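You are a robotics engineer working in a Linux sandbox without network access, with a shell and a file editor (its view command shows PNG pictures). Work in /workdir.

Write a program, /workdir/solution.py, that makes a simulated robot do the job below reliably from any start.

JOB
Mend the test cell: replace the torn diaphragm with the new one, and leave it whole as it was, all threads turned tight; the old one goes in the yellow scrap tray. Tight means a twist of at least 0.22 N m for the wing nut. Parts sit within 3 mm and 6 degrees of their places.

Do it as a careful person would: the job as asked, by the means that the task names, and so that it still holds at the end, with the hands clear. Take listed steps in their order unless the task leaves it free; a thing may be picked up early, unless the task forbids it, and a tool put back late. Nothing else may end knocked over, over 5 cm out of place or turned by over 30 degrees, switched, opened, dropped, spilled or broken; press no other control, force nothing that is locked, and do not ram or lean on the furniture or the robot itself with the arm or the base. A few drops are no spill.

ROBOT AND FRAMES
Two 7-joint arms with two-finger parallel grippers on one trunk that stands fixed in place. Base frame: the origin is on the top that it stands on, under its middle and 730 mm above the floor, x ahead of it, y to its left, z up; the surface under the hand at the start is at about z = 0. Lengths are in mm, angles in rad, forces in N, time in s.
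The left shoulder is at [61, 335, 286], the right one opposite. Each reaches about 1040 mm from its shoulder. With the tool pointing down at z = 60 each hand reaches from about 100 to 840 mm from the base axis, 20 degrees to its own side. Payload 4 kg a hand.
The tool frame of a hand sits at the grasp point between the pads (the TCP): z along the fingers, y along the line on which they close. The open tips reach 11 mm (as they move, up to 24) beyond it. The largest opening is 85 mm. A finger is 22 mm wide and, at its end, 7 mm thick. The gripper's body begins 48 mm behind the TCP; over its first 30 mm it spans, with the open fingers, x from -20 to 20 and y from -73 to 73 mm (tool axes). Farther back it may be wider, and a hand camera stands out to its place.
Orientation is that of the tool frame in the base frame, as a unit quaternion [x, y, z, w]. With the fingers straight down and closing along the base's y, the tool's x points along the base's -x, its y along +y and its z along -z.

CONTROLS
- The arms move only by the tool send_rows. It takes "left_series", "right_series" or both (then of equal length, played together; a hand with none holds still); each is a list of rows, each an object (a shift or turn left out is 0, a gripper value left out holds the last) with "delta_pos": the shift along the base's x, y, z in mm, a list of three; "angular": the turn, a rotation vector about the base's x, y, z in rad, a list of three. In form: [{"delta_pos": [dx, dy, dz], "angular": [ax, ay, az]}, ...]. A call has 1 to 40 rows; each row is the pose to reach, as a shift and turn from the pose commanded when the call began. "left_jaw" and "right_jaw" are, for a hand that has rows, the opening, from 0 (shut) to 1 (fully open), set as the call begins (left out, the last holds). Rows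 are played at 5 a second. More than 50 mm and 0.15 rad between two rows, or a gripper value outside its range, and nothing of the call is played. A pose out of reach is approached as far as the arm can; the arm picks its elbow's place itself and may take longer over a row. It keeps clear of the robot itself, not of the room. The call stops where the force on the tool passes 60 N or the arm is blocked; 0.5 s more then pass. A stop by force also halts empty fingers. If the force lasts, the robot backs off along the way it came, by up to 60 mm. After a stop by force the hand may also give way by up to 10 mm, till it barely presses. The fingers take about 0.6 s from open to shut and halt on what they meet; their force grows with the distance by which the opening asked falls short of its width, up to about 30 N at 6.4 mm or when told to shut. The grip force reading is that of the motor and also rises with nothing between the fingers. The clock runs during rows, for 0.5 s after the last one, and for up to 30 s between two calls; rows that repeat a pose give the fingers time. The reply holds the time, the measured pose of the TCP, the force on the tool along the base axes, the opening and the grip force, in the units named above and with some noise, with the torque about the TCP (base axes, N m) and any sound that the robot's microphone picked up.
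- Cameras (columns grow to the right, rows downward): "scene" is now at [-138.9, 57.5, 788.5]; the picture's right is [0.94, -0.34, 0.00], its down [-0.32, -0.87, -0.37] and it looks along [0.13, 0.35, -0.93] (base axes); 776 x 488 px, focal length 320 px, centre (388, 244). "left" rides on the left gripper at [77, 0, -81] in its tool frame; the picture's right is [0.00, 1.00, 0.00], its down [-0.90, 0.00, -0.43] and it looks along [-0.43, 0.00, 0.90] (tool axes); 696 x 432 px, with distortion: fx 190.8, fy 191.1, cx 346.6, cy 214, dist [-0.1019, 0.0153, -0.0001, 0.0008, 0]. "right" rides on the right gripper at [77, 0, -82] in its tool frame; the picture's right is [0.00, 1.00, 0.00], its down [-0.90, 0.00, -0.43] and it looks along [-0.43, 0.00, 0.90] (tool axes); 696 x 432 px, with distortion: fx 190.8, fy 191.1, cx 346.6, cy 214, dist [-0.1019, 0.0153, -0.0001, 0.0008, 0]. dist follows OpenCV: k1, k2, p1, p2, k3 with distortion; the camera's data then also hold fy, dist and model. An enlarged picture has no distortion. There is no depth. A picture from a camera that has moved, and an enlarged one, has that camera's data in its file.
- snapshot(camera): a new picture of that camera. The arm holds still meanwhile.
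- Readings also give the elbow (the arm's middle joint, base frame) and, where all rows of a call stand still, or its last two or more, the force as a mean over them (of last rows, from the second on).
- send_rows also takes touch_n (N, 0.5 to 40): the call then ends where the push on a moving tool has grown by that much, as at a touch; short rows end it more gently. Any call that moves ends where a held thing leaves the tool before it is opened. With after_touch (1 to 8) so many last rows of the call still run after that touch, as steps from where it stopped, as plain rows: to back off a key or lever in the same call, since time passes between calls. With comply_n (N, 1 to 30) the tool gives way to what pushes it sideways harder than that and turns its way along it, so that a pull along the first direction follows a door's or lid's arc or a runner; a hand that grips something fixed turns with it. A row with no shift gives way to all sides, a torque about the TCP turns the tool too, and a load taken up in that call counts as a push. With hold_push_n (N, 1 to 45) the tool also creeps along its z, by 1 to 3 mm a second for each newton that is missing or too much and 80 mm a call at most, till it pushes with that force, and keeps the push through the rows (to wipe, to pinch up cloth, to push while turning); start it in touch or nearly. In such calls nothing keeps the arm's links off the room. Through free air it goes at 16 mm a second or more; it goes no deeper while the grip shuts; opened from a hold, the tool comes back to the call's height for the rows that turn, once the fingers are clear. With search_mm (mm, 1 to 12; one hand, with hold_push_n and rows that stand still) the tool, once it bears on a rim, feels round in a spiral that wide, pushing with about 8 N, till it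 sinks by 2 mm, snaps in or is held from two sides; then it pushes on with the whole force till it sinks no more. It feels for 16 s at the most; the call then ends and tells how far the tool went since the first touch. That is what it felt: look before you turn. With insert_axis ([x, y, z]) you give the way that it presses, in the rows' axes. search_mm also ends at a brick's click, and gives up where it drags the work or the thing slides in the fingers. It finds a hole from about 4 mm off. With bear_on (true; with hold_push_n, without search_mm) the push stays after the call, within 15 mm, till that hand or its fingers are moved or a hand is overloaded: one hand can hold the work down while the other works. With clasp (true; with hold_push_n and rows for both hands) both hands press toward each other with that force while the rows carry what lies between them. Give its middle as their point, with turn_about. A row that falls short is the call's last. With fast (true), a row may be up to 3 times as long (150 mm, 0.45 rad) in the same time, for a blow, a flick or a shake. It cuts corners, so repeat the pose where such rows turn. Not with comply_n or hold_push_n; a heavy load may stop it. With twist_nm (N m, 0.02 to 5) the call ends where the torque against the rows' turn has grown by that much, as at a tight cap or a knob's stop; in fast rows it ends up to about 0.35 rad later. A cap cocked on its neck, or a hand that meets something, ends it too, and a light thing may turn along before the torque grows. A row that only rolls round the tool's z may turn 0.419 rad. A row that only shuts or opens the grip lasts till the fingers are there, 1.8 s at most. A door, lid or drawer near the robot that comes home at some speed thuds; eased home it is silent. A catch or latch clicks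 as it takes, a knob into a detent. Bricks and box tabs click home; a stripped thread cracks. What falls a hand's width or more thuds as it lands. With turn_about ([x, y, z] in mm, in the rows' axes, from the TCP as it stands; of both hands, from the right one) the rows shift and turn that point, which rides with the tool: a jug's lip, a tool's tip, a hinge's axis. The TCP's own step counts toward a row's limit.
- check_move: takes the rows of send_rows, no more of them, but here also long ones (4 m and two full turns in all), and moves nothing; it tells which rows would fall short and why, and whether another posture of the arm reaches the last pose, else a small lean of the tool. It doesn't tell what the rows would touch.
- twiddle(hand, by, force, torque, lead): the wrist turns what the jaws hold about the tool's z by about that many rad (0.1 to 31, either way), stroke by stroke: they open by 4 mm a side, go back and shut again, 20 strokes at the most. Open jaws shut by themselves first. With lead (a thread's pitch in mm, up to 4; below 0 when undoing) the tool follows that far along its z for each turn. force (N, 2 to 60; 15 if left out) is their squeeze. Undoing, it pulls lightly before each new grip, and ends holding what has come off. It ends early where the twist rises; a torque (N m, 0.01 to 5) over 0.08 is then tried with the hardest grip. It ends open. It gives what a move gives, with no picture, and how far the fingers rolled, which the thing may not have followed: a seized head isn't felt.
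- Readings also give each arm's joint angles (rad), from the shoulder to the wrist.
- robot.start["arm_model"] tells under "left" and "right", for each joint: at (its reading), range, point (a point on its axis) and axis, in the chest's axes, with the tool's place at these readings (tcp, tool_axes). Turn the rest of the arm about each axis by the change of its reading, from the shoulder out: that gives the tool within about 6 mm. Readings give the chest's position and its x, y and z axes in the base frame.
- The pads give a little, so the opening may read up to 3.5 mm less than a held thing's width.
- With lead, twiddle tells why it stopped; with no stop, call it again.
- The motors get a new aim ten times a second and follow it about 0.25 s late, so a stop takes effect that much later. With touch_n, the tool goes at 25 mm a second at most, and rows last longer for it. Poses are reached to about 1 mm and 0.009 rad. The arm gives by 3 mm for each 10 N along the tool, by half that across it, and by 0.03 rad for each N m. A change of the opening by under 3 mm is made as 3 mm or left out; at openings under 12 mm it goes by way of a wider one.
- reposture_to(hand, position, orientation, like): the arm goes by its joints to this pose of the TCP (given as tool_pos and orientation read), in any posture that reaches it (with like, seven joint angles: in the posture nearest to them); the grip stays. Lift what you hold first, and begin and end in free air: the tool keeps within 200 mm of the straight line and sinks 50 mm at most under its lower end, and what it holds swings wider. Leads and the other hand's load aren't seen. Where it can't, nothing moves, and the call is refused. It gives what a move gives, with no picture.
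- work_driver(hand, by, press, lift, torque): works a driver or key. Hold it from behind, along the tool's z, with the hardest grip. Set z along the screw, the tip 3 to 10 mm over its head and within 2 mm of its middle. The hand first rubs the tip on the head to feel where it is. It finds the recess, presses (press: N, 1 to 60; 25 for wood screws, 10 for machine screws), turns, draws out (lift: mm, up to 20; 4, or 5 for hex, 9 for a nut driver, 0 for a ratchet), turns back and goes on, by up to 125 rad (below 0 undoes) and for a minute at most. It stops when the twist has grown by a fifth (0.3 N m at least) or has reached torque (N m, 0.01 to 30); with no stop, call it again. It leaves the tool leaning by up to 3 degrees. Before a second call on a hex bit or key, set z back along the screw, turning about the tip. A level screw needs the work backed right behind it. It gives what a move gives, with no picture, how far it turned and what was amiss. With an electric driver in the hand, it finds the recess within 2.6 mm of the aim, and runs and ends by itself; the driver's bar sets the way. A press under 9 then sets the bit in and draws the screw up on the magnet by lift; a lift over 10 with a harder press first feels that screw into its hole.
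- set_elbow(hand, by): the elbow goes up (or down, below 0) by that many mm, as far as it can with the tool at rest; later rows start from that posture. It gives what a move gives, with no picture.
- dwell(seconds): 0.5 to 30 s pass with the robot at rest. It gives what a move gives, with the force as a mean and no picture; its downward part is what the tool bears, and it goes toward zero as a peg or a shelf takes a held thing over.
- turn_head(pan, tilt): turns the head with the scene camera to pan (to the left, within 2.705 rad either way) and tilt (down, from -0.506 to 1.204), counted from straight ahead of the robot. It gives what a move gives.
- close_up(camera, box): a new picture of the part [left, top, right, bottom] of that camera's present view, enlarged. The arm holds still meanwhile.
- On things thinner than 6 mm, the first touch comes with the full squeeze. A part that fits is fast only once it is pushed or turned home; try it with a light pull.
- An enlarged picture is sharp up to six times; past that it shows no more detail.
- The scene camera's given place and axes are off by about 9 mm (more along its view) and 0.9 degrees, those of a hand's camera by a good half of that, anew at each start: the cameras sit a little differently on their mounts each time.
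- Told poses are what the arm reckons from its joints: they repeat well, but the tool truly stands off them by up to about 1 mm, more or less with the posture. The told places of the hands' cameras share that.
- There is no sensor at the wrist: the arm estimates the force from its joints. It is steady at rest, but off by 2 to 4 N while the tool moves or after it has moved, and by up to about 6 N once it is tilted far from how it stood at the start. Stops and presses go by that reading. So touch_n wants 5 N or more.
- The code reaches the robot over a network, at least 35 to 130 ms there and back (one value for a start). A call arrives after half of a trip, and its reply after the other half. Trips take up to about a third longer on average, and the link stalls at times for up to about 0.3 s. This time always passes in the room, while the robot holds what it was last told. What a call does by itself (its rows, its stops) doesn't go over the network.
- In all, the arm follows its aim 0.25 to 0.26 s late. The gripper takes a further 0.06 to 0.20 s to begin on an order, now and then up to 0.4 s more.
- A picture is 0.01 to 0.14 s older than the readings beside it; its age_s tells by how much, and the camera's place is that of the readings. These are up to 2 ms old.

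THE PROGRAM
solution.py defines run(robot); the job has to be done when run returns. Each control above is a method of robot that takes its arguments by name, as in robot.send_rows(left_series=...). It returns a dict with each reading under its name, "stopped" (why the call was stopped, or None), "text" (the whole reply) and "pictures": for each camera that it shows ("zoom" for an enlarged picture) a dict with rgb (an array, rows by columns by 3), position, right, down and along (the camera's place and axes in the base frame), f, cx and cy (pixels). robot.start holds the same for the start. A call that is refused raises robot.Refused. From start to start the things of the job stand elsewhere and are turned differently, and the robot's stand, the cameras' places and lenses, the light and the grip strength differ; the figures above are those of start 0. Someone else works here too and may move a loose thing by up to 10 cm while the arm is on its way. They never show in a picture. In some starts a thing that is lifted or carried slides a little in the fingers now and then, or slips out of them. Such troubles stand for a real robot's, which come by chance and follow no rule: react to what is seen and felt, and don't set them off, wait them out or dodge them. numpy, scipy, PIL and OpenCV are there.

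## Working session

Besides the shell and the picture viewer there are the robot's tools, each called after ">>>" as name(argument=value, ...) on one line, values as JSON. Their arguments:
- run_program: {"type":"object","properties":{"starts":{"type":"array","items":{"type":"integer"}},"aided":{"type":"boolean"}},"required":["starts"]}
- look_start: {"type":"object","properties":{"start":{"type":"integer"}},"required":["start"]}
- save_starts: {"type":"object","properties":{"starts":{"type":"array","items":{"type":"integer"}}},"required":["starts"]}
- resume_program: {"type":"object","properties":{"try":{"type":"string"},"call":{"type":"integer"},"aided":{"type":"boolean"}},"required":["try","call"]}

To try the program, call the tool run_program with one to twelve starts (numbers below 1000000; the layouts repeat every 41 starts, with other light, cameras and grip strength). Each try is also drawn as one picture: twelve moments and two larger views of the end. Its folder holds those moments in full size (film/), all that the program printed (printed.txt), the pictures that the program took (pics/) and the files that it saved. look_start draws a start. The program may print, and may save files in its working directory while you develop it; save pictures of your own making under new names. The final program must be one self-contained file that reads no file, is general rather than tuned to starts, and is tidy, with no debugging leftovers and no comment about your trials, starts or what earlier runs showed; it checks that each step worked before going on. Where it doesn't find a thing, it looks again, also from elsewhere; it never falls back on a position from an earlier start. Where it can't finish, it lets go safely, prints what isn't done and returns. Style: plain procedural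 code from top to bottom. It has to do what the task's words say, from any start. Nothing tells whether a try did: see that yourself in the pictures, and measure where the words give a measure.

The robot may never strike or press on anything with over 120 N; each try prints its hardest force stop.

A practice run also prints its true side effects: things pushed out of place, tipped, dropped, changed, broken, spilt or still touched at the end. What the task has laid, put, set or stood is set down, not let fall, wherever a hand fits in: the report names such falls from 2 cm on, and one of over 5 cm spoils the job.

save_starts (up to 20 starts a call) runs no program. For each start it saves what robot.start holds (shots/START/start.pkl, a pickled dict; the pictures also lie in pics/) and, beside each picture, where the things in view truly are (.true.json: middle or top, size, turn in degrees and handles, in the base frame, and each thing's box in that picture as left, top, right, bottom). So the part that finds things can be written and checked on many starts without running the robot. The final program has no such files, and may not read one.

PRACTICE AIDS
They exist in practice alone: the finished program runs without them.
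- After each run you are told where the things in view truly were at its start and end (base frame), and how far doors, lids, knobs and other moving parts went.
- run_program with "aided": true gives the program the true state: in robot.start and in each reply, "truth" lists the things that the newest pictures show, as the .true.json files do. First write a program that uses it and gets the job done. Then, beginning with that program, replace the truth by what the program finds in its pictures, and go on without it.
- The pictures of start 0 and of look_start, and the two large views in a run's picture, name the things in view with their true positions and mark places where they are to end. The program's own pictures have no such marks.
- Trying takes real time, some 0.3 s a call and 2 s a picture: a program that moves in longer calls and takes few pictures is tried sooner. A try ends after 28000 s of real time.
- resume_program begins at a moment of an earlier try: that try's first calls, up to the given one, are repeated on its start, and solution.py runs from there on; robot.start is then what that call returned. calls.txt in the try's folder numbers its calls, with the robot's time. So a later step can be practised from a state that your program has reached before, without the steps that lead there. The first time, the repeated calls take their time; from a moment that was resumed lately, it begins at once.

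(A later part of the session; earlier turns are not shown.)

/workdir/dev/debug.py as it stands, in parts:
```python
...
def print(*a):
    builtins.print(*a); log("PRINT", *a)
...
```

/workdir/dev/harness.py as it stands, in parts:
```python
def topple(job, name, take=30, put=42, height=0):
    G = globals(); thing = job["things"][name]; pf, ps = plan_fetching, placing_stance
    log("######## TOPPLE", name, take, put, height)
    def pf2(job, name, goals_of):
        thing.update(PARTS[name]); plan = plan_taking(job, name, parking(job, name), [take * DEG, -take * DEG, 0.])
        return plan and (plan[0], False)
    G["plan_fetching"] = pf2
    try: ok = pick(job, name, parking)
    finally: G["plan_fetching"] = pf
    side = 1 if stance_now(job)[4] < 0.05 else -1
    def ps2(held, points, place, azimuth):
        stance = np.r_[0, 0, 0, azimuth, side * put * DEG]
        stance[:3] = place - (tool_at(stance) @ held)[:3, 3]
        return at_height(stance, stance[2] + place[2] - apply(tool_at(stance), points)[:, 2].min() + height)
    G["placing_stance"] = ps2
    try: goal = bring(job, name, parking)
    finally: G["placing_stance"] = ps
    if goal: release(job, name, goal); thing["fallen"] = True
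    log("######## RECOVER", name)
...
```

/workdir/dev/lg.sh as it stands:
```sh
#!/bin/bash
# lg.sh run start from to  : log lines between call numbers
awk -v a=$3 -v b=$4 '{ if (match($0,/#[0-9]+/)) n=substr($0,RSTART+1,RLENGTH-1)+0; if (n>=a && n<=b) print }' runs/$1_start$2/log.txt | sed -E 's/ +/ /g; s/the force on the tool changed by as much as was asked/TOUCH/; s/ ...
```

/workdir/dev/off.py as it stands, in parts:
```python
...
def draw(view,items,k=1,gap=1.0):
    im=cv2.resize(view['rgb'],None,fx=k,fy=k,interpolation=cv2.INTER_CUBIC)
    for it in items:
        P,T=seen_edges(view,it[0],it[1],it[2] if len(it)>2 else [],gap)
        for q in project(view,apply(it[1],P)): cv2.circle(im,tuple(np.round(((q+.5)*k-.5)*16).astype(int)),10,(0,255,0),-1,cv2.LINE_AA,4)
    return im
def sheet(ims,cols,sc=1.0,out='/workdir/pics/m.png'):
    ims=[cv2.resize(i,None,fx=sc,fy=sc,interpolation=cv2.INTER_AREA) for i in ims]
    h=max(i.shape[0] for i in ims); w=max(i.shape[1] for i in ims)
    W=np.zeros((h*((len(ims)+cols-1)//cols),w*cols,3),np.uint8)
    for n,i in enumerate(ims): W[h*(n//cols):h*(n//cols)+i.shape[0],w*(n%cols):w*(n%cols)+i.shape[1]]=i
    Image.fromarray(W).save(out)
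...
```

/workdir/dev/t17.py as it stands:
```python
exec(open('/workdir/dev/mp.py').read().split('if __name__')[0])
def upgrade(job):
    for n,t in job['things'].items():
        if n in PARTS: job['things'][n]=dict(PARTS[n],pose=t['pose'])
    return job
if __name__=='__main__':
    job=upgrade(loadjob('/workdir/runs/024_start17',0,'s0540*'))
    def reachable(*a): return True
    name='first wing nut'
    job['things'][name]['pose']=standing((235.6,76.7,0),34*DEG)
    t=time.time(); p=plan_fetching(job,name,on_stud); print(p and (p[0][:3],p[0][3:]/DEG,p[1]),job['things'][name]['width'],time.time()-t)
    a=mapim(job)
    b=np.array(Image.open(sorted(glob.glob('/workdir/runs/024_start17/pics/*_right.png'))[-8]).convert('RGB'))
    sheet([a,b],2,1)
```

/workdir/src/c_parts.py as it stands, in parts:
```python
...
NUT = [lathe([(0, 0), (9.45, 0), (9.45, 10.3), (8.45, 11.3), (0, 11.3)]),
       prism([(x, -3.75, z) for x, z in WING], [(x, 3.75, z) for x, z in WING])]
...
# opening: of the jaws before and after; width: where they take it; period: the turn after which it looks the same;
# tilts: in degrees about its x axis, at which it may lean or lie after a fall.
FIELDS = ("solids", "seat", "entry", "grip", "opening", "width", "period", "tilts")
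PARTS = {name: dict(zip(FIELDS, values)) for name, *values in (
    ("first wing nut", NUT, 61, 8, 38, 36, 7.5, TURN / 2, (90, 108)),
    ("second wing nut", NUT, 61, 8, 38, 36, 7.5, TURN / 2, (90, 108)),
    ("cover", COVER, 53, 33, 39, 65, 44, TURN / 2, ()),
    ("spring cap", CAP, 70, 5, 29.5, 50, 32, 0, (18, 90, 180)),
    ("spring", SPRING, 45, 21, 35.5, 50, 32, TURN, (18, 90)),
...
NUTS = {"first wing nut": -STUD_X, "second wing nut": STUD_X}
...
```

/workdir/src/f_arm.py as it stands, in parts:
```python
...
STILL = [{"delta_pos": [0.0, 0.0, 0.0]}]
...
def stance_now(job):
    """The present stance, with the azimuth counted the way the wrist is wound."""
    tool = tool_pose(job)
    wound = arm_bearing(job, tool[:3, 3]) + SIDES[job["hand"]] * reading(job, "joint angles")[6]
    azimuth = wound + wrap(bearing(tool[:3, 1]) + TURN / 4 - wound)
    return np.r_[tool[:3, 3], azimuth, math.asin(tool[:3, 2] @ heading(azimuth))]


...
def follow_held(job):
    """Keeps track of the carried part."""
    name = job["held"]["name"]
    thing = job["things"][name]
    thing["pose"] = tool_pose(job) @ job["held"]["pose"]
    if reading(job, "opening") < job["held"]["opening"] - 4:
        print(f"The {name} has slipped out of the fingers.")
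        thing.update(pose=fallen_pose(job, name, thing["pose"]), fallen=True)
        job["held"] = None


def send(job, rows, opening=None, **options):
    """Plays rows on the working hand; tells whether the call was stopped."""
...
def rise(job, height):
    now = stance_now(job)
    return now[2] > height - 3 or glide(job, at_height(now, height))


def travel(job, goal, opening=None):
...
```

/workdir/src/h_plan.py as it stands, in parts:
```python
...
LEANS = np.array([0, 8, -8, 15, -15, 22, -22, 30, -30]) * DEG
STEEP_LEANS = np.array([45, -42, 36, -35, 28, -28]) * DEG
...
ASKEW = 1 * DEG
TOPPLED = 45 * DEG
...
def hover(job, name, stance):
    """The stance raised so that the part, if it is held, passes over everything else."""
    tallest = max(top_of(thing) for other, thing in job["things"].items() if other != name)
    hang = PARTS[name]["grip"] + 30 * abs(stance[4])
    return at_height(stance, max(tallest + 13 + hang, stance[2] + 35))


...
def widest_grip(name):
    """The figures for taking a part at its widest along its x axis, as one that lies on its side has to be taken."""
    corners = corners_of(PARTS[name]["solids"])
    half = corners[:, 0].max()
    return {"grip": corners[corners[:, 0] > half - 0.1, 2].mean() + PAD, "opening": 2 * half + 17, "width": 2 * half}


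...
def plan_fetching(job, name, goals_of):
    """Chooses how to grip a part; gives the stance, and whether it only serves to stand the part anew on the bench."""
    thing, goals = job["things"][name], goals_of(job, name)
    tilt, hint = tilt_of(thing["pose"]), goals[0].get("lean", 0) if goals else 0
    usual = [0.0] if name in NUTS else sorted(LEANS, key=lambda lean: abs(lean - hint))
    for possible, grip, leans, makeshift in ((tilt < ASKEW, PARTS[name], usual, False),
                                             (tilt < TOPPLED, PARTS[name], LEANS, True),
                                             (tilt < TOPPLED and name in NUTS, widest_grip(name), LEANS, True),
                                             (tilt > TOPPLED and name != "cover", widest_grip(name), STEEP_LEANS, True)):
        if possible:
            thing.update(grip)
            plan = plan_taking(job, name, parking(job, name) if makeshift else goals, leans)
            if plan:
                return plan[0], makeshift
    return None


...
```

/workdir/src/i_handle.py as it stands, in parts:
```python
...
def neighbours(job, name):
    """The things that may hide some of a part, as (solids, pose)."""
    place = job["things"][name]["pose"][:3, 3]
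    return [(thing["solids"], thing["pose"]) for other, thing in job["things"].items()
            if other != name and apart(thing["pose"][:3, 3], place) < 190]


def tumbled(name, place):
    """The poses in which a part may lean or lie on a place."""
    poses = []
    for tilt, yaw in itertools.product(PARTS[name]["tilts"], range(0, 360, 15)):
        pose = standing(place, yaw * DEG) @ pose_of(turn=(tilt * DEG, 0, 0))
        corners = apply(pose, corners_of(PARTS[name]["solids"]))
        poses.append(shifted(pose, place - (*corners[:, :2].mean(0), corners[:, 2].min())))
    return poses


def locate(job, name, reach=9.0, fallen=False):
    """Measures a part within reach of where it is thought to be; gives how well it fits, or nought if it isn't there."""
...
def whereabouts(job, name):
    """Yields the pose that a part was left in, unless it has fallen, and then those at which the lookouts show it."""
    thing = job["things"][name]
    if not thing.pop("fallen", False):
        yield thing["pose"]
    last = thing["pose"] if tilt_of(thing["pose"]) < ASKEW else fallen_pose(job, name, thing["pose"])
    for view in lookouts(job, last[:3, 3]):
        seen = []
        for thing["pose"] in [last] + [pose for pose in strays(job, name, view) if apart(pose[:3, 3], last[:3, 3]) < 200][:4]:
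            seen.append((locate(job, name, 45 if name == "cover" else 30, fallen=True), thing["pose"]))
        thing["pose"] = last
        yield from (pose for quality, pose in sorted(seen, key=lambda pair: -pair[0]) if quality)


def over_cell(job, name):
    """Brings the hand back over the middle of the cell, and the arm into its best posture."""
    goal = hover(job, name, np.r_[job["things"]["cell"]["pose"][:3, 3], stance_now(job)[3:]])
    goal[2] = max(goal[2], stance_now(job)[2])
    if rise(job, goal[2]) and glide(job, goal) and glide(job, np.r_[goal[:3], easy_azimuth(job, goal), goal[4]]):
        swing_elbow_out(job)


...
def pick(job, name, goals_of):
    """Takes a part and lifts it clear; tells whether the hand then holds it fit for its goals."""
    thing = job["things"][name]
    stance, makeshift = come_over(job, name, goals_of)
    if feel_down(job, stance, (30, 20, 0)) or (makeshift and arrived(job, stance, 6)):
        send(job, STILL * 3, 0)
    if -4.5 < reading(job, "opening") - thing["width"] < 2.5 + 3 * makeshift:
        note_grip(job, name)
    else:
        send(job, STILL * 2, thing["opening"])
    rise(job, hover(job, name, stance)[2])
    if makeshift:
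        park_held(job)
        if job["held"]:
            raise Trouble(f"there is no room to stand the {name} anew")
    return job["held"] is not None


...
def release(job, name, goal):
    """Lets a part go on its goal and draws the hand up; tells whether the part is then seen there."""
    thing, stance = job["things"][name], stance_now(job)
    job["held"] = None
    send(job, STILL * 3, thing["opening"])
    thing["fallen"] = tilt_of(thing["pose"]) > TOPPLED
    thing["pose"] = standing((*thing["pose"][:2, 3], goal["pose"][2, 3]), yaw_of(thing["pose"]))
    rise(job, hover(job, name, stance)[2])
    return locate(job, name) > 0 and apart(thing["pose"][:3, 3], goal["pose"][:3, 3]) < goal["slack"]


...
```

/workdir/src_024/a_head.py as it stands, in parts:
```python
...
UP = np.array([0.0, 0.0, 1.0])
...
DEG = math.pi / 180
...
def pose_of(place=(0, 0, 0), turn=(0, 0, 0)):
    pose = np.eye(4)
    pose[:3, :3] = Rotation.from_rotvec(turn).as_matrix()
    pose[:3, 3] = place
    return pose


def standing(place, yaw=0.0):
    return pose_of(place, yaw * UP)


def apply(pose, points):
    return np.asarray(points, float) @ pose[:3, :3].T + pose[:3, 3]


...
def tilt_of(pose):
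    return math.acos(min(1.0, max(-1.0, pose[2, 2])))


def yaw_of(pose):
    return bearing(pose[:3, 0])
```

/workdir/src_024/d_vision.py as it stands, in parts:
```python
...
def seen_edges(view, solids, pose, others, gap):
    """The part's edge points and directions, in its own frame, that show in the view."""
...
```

```bash
cd /workdir; dev/lg.sh 026 36 822 834 220; grep -n "leaflet\|leant" runs/026_start36/log.txt | cut -c1-200; sed -n '538,640p' runs/026_start36/log.txt | grep  "####\|PRINT\|TRUTH\|locate\|plan_taking\|left the\|lower_onto\|note_grip" | grep -v "plug\|bung\|stud cap" | sed 's/  */ /g; s/array//g; s/checks//' | cut -c1-200
```

```text
 #822 send2 t1344 [-47.3 232. 38. ] az138.7 F [0.7, 0.4, -0.8] Tz -0.04 o 36.5 e482 j3 -0.89 j7 0.08 
 #823 send2 t1345 [-47.4 232.2 120.3] az138.8 F [0.7, 1.0, -1.3] Tz -0.08 o 36.5 e520 j3 -0.97 j7 0.13 
 < pick ['first wing nut', 'parking'] #823 False checks 11 cpu 18.3
 PRINT TROUBLE first wing nut the first wing nut could not be set in place
 #824 send3 t1347 [-47.3 232. 120.1] az138.8 F [0.6, 1.1, -1.3] Tz -0.07 o 84.8 e519 j3 -0.97 j7 0.13 
 #825 send1 t1348 [-47. 232.4 150.4] az138.8 F [1.1, 0.2, -0.2] Tz 0.05 o 84.8 e531 j3 -0.99 j7 0.16 
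 ######## TOPPLE spring cap 30 42 0
 > pick ['spring cap', 'parking'] #825
 < plan_taking ['spring cap'] #827 (([272.8 , 168.5 , 31.59, -0.52, 0.52]), ([266.74, 215.46, 31.59, 1.05, 0.52])) checks 2 cpu 0.1
 #828 send13 t1352 [112.8 159. 149.9] az60.6 F [0.5, -0.7, -1.0] Tz 0.12 o 49.9 e643 j3 -0.64 j7 -1.05 
 #829 send13 t1356 [272.5 168.8 150.8] az-30.2 F [-0.1, 1.7, -2.1] Tz 0.01 o 49.9 e571 j3 -0.08 j7 -2.19 
 #830 send1 t1356 [273.1 168.7 126.9] az-30.2 F [-0.3, -0.1, -3.0] Tz 0.07 o 49.9 e563 j3 -0.07 j7 -2.21 
 #831 TRUTH leaflet [400.0, 103.0, 133.0] yaw -144.0 tilt 0
 < locate ['spring cap'] #831 0.78 q [0.78, 0.24, 0.2] at [281.3 163.86 -0. ] err [-0.7 -0.14 -0. ] yaw 135.4 true -44.0 tilt 0/0.0 cpu 0.3
 #832 send2 t1358 [273.6 168.6 62. ] az-29.6 F [-0.8, 0.6, -3.1] Tz 0.12 o 49.9 e532 j3 -0.07 j7 -2.29 
 #833 send3 t1359 [274. 168. 51.5] az-30.1 F [0.4, 1.4, -2.7] Tz 0.02 o 49.9 e526 j3 -0.07 j7 -2.30 {'touch_n': 12} 
 #834 send4 t1360 [273.4 168.5 31.6] az-30.1 F [-0.9, 0.9, -2.8] Tz 0.21 o 49.9 e516 j3 -0.07 j7 -2.32 {'touch_n': 12} 
234:      #624 send12 t1039 [188.9 260.9 142.9] az17.3 F [4.0, 0.4, 2.1] Tz -0.08 o 35.8 e354 j3 -0.79 j7 -1.03  the right upper arm leant on something, up to 5 N
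432:     #831 TRUTH leaflet [400.0, 103.0, 133.0] yaw -144.0 tilt 0
 #910 TRUTH piston [-28.0, 153.0, 15.0] yaw 23.0 tilt 111
 < locate ['piston'] #910 0.0 q [0.04, 0.05, 0.05] at [-60.72 152.17 0. ] err [-32.72 -0.83 -1.5 ] yaw -1.6 true 23.0 tilt 111/0.0  0 cpu 0.4
 ######## RECOVER piston
 < locate ['piston'] #915 0.0 q [0.13, 0.07, 0.07, 0.21, 0.17, 0.16] at [-60.72 152.17 0. ] err [-32.72 -0.83 -1.5 ] yaw -1.6 true 23.0 tilt 111/0.0  0 cpu 8.0
 < locate ['piston'] #916 0.57 q [0.12, 0.12, 0.14, 0.57, 0.57, 0.21] at [-41.52 151.86 20.62] err [-0.84 0.01 1.13] yaw 94.7 true 23.0 tilt 111/109.4  0 cpu 7.6
 < plan_taking ['piston'] #919 (([-26.03, 153.27, 38.72, 3.23, 0.79]), ([-56.59, 143.02, 23.73, 2.88, -0.73]))  3 cpu 0.5
 < locate ['piston'] #923 0.52 q [0.52, 0.52, 0.5] at [-41.99 151.53 21.19] err [-1.37 -0.36 1.5 ] yaw 94.5 true 23.0 tilt 111/110.3  0 cpu 0.3
 < note_grip ['piston'] #928 False in hand [-1.74 0. 22.73] n240  0 cpu 0.1
 #929 send3 t1488 [-27.6 152.6 145.6] az-175.2 F [2.4, 0.1, 1.8] Tz -0.02 o 0.0 e482 j3 -1.11 j7 1.56 stopped in row 3 (right hand): the held thing left the tool; the commanded pose is now the measure
 PRINT The piston has slipped out of the fingers.
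 #934 TRUTH piston [-102.0, 149.0, 14.0] yaw 174.0 tilt 0
 < locate ['piston'] #935 0.0 q [0.03, 0.02, 0.03, 0.08, 0.07, 0.13] at [-42.3 151.29 0. ] err [59.7 2.29 -0.5 ] yaw 94.5 true 174.0 tilt 0/0.0  0 cpu 8.2
 < locate ['piston'] #936 0.51 q [0.51, 0.22, 0.17, 0.52, 0.37, 0.34] at [-102.28 149.42 -0. ] err [-0.28 0.42 -0.5 ] yaw -26.6 true 174.0 tilt 0/0.0  0 cpu 7.2
 < plan_taking ['piston'] #938 (([-102.28, 149.42, 39.5 , 1.31, 0. ]), ([-61.13, 152.7 , 39.5 , 1.31, -0. ]))  2 cpu 0.1
 < locate ['piston'] #940 0.61 q [0.61, 0.34, 0.23] at [-102.83 148.92 0. ] err [-0.83 -0.08 -0.5 ] yaw -26.6 true 174.0 tilt 0/0.0  0 cpu 0.4
 < note_grip ['piston'] #945 False in hand [-0.33 0. 40.1 ] n200  0 cpu 0.1
 > lower_onto [] #948
 < lower_onto [] #954 True off goal [-0.07 0.8 3.8 ]  0 cpu 0.1
 #957 TRUTH piston [-60.0, 153.0, 14.0] yaw 180.0 tilt 0
 < locate ['piston'] #957 0.59 q [0.59, 0.28, 0.23] at [-61.16 153.67 -0. ] err [-1.16 0.67 -0.5 ] yaw -26.8 true 180.0 tilt 0/0.0  0 cpu 0.4
 PRINT RECOVERED piston
 ######## TOPPLE clamp ring 30 42 0
 < plan_taking ['clamp ring'] #963 (([182.77, 256.36, 67.09, 0.78, 0.52]), ([333.94, 261.39, 28.09, 1.05, 0.52]))  2 cpu 0.1
 < locate ['clamp ring'] #965 0.61 q [0.61, 0.25, 0.29] at [189.58 262.59 39. ] err [-0.42 0.59 0. ] yaw 45.2 true -135.0 tilt 0/0.0  0 cpu 0.7
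 < note_grip ['clamp ring'] #970 False in hand [-6.41 0. 29.2 ] n744  0 cpu 0.2
 > lower_onto [] #981
 #982 TRUTH clamp ring [-139.0, 176.0, 113.0] yaw -163.0 tilt 71
 < lower_onto [] #986 True off goal [-0.02 -0.54 27.02]  0 cpu 0.2
 #989 TRUTH clamp ring [-169.0, 170.0, 7.0] yaw -168.0 tilt 0
```

View /workdir/runs/026_start36/film.png

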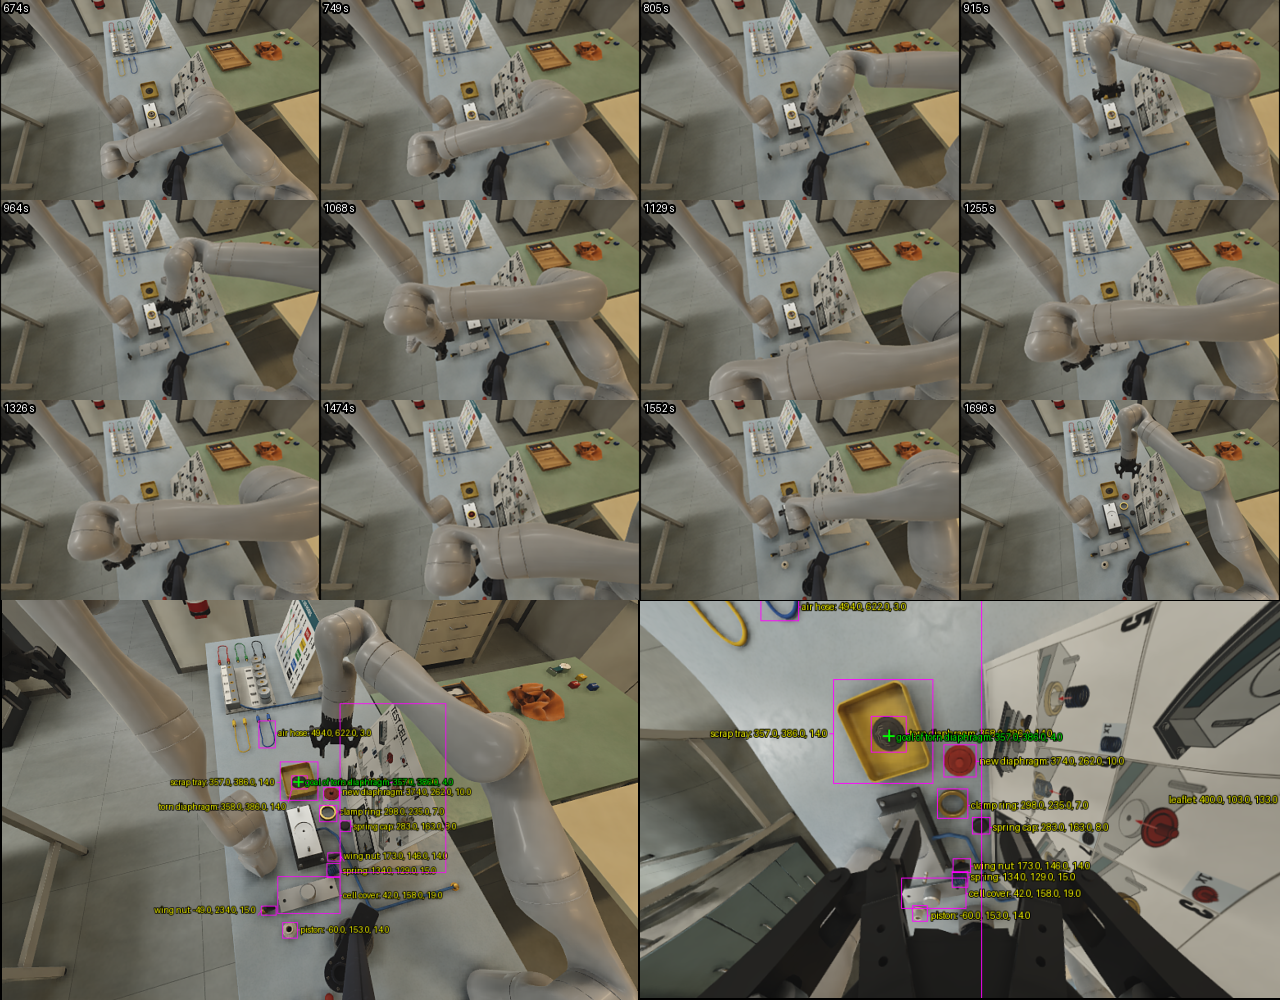

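```bash
cd /workdir; dev/lg.sh 026 36 612 628 170 | grep "send\|repo\|set_\|CHK"; for r in 024; do for d in runs/${r}_*; do echo -n "$d "; grep -o " e[0-9]* j3" $d/log.txt | tr -d 'ej ' | sed 's/3$//' | sort -n | head -1; done; done; grep -o " e[0-9]* j3" runs/026_start36/log.txt | tr -d 'ej ' | sed 's/3$//' | sort -n | head -12 | tr '\n' ' '
```

```text
 #612 send1 t1020 [-72.9 238.3 141.9] az58.4 F [-0.4, -0.4, -2.3] Tz 0.08 o 8.0 e573 j3 -0.86 j7 -1.90 
 #613 send9 t1022 [-51.7 226. 141.8] az3.4 F [1.3, 0.1, -0.7] Tz 0.02 o 8.0 e532 j3 -0.98 j7 -2.11 
 #614 send8 t1025 [-32.5 216.7 142.4] az-44.8 F [1.5, -1.8, 1.2] Tz 0.02 o 8.0 e575 j3 -0.94 j7 -2.61 
 #616 send2 t1026 [-33.2 215.5 52.3] az-45.0 F [1.9, -0.9, 1.8] Tz 0.22 o 8.0 e528 j3 -0.73 j7 -2.53 
 #617 send2 t1027 [-32.5 216.9 46. ] az-45.0 F [2.0, -0.6, 1.5] Tz 0.15 o 8.0 e524 j3 -0.72 j7 -2.52 {'touch_n': 12} 
 #618 send2 t1028 [-32.9 215.8 38.9] az-45.0 F [2.1, -0.6, 1.7] Tz 0.27 o 8.0 e518 j3 -0.71 j7 -2.52 {'touch_n': 12} 
 #619 send8 t1030 [-32.9 216.4 33.6] az-45.0 F [1.7, -0.9, 1.8] Tz 0.15 o 8.0 e515 j3 -0.69 j7 -2.59 {'touch_n': 6} STOP 8 : TOUCH; the commanded pose now lies on the row
 #620 send3 t1031 [-32.9 216.5 33.7] az-44.9 F [1.8, -0.9, 1.6] Tz 0.2 o 35.8 e517 j3 -0.69 j7 -2.60 
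 #621 send3 t1033 [-32.5 216.1 142.7] az-45.0 F [1.5, -2.3, 1.6] Tz 0.05 o 35.8 e578 j3 -0.93 j7 -2.61 
 #623 send10 t1036 [189.3 262.3 141.1] az-44.9 F [1.9, -0.9, 1.8] Tz 0.22 o 35.8 e460 j3 -1.21 j7 -2.26 
 #624 send12 t1039 [188.9 260.9 142.9] az17.3 F [4.0, 0.4, 2.1] Tz -0.08 o 35.8 e354 j3 -0.79 j7 -1.03 the right upper arm leant on something, up to 5 N
 #626 send1 t1040 [189.2 259.2 149.2] az17.0 F [4.0, 0.6, 2.8] Tz -0.13 o 35.8 e362 j3 -0.79 j7 -1.04 
 #627 send13 t1044 [-144.7 233.7 240.4] az10.0 F [1.4, 1.4, -0.5] Tz 0.03 o 85.1 e579 j3 -0.48 j7 -1.93 
runs/024_start0 482
runs/024_start14 422
runs/024_start17 412
runs/024_start18 416
runs/024_start19 423
runs/024_start20 467
runs/024_start21 424
runs/024_start22 424
runs/024_start24 418
runs/024_start25 421
runs/024_start3 456
runs/024_start36 418
343 349 349 354 355 355 357 361 362 394 394 402 
```

```bash
cd /workdir; python3 - <<'E'
import re
def sub(f,a,b):
    s=open(f).read(); assert s.count(a)==1,(f,a,s.count(a)); open(f,'w').write(s.replace(a,b))
sub('src/i_handle.py','''    goal = hover(job, name, np.r_[job["things"]["cell"]["pose"][:3, 3], stance_now(job)[3:]])
    goal[2] = max(goal[2], stance_now(job)[2])
''','''    now = stance_now(job)
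    goal = hover(job, name, np.r_[job["things"]["cell"]["pose"][:3, 3], now[3], now[4] if job["held"] else 0])
    goal[2] = max(goal[2], now[2])
''')
sub('src/i_handle.py','''        pose = standing(place, yaw * DEG) @ pose_of(turn=(tilt * DEG, 0, 0))
''','''        pose = standing(place, yaw * DEG) @ pose_of(turn=(tilt * DEG, 0, 0) if tilt > 0 else (0, tilt * DEG, 0))
''')
sub('src/c_parts.py','# tilts: in degrees about its x axis, at which it may lean or lie after a fall.','# tilts: at which it may lean or lie after a fall, in degrees about its x axis or, below nought, its y axis.')
s=open('src/c_parts.py').read().replace('(90, 108)','(-60, 90, 108)'); open('src/c_parts.py','w').write(s)
sub('src/h_plan.py','''    for possible, grip, leans, makeshift in ((tilt < ASKEW, PARTS[name], usual, False),
                                             (tilt < TOPPLED, PARTS[name], LEANS, True),
                                             (tilt < TOPPLED and name in NUTS, widest_grip(name), LEANS, True),
                                             (tilt > TOPPLED and name != "cover", widest_grip(name), STEEP_LEANS, True)):
''','''    righting = sorted(np.r_[LEANS, STEEP_LEANS], key=lambda lean: abs(abs(lean) - tilt / 2))
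    as_usual, at_widest = tilt < TOPPLED, tilt > TOPPLED and name != "cover"
    if name in NUTS:
        at_widest, as_usual = np.abs(thing["pose"][2, :2]) < 0.5
    for possible, grip, leans, makeshift in ((tilt < ASKEW, PARTS[name], usual, False),
                                             (as_usual, PARTS[name], righting, True),
                                             (at_widest, widest_grip(name), righting, True)):
''')
E
python3 - <<'E'
exec(open('/workdir/dev/t17.py').read().split("if __name__=='__main__':\n    job")[0])
def ld(f):
    d=pickle.load(open(f,'rb')); v=d['view']; v['rgb']=cv2.imdecode(v['rgb'],1); return v,d['state'],d['truth'],d['args']
maps=pickle.load(open('/workdir/runs/026_start36/maps.pkl','rb'))
def reachable(*a): return True
ims=[]
for n in (629,630,631,647,648,653,662,689,710):
    v,job,truth,a=ld('/workdir/runs/026_start36/v%04d_locate.pkl'%n); job.update(maps)
    def take_view(*a): return v
    name='first wing nut'; th=job['things'][name]
    th['pose']=standing(th['pose'][:3,3]*(1,1,0),yaw_of(th['pose']))
    q=locate(job,name,30,True); p=plan_fetching(job,name,parking)
    print(n,round(q,2),apply(th['pose'],14*UP),round(tilt_of(th['pose'])/DEG),p and (p[0][:3],p[0][3:]/DEG,p[1]),th['width'])
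    ims.append(draw(v,[(NUT,th['pose'],neighbours(job,name))]))
sheet(ims,3,0.7)
E
```

```text
629 0.52 [-50.4  234.22  15.87] 60 (array([-40.42, 224.15,  39.  ]), array([135.14,  30.  ]), True) 7.5
630 0.52 [-50.56 234.26  16.63] 60 (array([-40.61, 224.17,  39.75]), array([134.84,  30.  ]), True) 7.5
631 0.6 [ 41.87 136.57   9.15] 92 None 37.5
647 0.56 [-50.42 234.58  16.03] 60 (array([-40.32, 224.61,  39.11]), array([135.19,  30.  ]), True) 7.5
648 0.59 [-50.41 234.75  15.84] 60 (array([-40.39, 224.69,  38.93]), array([134.89,  30.  ]), True) 7.5
653 0.44 [-50.82 234.41  14.68] 59 (array([-40.66, 224.56,  37.84]), array([135.9,  30. ]), True) 7.5
662 0.5 [-49.97 234.12  15.54] 59 (array([-40.28, 223.85,  38.75]), array([133.29,  30.  ]), True) 7.5
689 0.5 [-50.64 234.07  15.9 ] 60 (array([-40.26, 224.42,  39.03]), array([137.5,  30. ]), True) 7.5
710 0.57 [-50.54 234.09  15.95] 58 (array([-40.29, 224.39,  39.18]), array([137.11,  30.  ]), True) 7.5
```

View /workdir/pics/m.png

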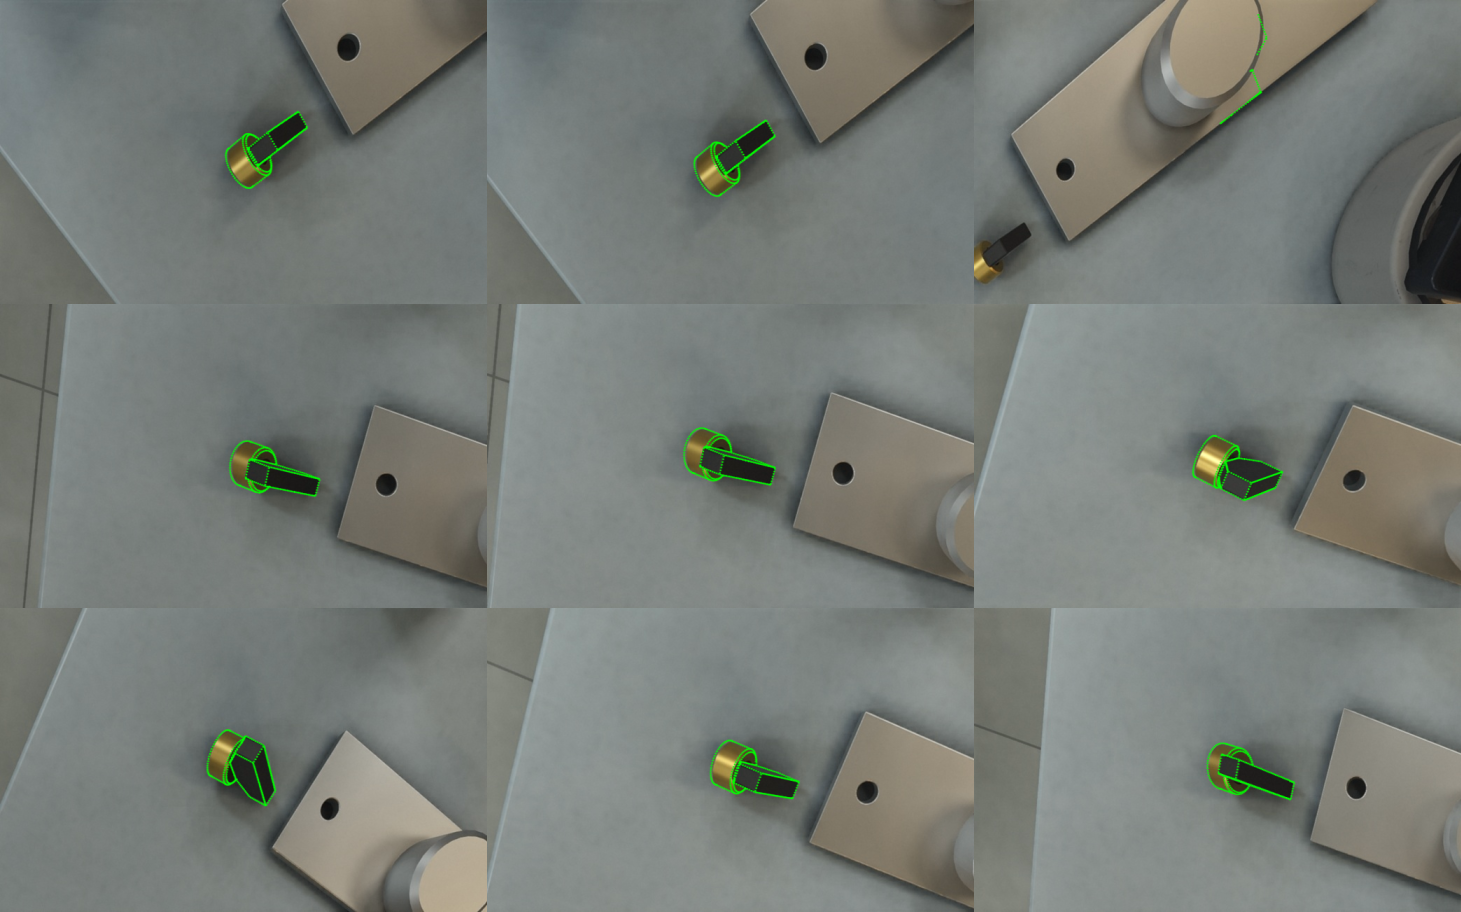

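```bash
cd /workdir; python3 - <<'E'
exec(open('/workdir/dev/off.py').read())
def ld(f):
    d=pickle.load(open(f,'rb')); v=d['view']; v['rgb']=cv2.imdecode(v['rgb'],1); return v,d['state'],d['truth'],d['args']
R={}
for f in sorted(glob.glob('/workdir/runs/024_start*/v*locate.pkl')):
    v,job,truth,a=ld(f); n=a[0]; th=job['things'][n]
    a1=len(seen_edges(v,th['solids'],th['pose'],neighbours(job,n),2.5)[0]); a0=len(seen_edges(v,th['solids'],th['pose'],[],2.5)[0])
    R.setdefault(n,[]).append(a1/max(a0,1))
for n,r in R.items(): print(n,len(r),np.sort(r)[:8])
v,job,truth,a=ld('/workdir/runs/026_start36/v0631_locate.pkl'); n=a[0]; th=job['things'][n]
print(len(seen_edges(v,th['solids'],th['pose'],neighbours(job,n),2.5)[0]),len(seen_edges(v,th['solids'],th['pose'],[],2.5)[0]))
E
```

```text
first wing nut 80 [0.5  0.91 0.91 1.   1.   1.   1.   1.  ]
second wing nut 58 [1. 1. 1. 1. 1. 1. 1. 1.]
cover 54 [0.94 0.99 0.99 0.99 1.   1.   1.   1.  ]
spring cap 72 [0.93 1.   1.   1.   1.   1.   1.   1.  ]
spring 64 [0.79 0.8  0.8  0.8  0.81 0.81 0.81 0.81]
piston 48 [0.8  0.81 0.81 0.83 0.83 0.84 0.85 0.85]
clamp ring 44 [0.99 0.99 1.   1.   1.   1.   1.   1.  ]
torn diaphragm 22 [0.88 0.89 0.89 0.89 0.89 0.89 0.89 0.89]
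new diaphragm 22 [0.88 0.88 0.88 0.88 0.88 0.88 0.89 0.89]
104 123
```

```bash
cd /workdir; python3 - <<'E'
def sub(f,a,b):
    s=open(f).read(); assert s.count(a)==1,(f,a,s.count(a)); open(f,'w').write(s.replace(a,b))
sub('src/f_arm.py','fallen=True)','lost=True)')
sub('src/i_handle.py','''    """Yields the pose that a part was left in, unless it has fallen, and then those at which the lookouts show it."""''','''    """Yields the pose that a part was left in, unless it is lost, and then those at which the lookouts show it."""''')
sub('src/i_handle.py','thing.pop("fallen", False)','thing.pop("lost", False)')
sub('src/i_handle.py','thing["fallen"] = tilt_of','thing["lost"] = tilt_of')
sub('src/i_handle.py','''    else:
        send(job, STILL * 2, thing["opening"])
''','''    else:
        send(job, STILL * 2, thing["opening"])
        thing["lost"] = True
''')
E
sed -i 's/"fallen"\] = True/"lost"] = True/' dev/harness.py; grep -n '"fallen"\|lost' src/*.py; dev/build.sh debug; SLIP=0.02 MISS=0.1 python3 dev/mock.py 0 36 17 2>&1 | tail; grep -c -i "traceback\|DEBUGERR" /tmp/mk/log.txt
```

```text
src/f_arm.py:109:        thing.update(pose=fallen_pose(job, name, thing["pose"]), lost=True)
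src/i_handle.py:56:    """Poses for a lost part at what a view shows on ground that was bare, the known things left out."""
src/i_handle.py:66:    """Yields the pose that a part was left in, unless it is lost, and then those at which the lookouts show it."""
src/i_handle.py:68:    if not thing.pop("lost", False):
src/i_handle.py:147:        thing["lost"] = True
src/i_handle.py:217:    thing["lost"] = tilt_of(thing["pose"]) > TOPPLED
1805 solution.py
The first wing nut has slipped out of the fingers.
The test cell is mended and the torn diaphragm lies in the tray.
0 467 76 3079 23.6
The spring cap has slipped out of the fingers.
The spring cap has slipped out of the fingers.
The test cell is mended and the torn diaphragm lies in the tray.
36 469 81 3156 20.2
The test cell is mended and the torn diaphragm lies in the tray.
17 500 86 3226 23.9
0
```

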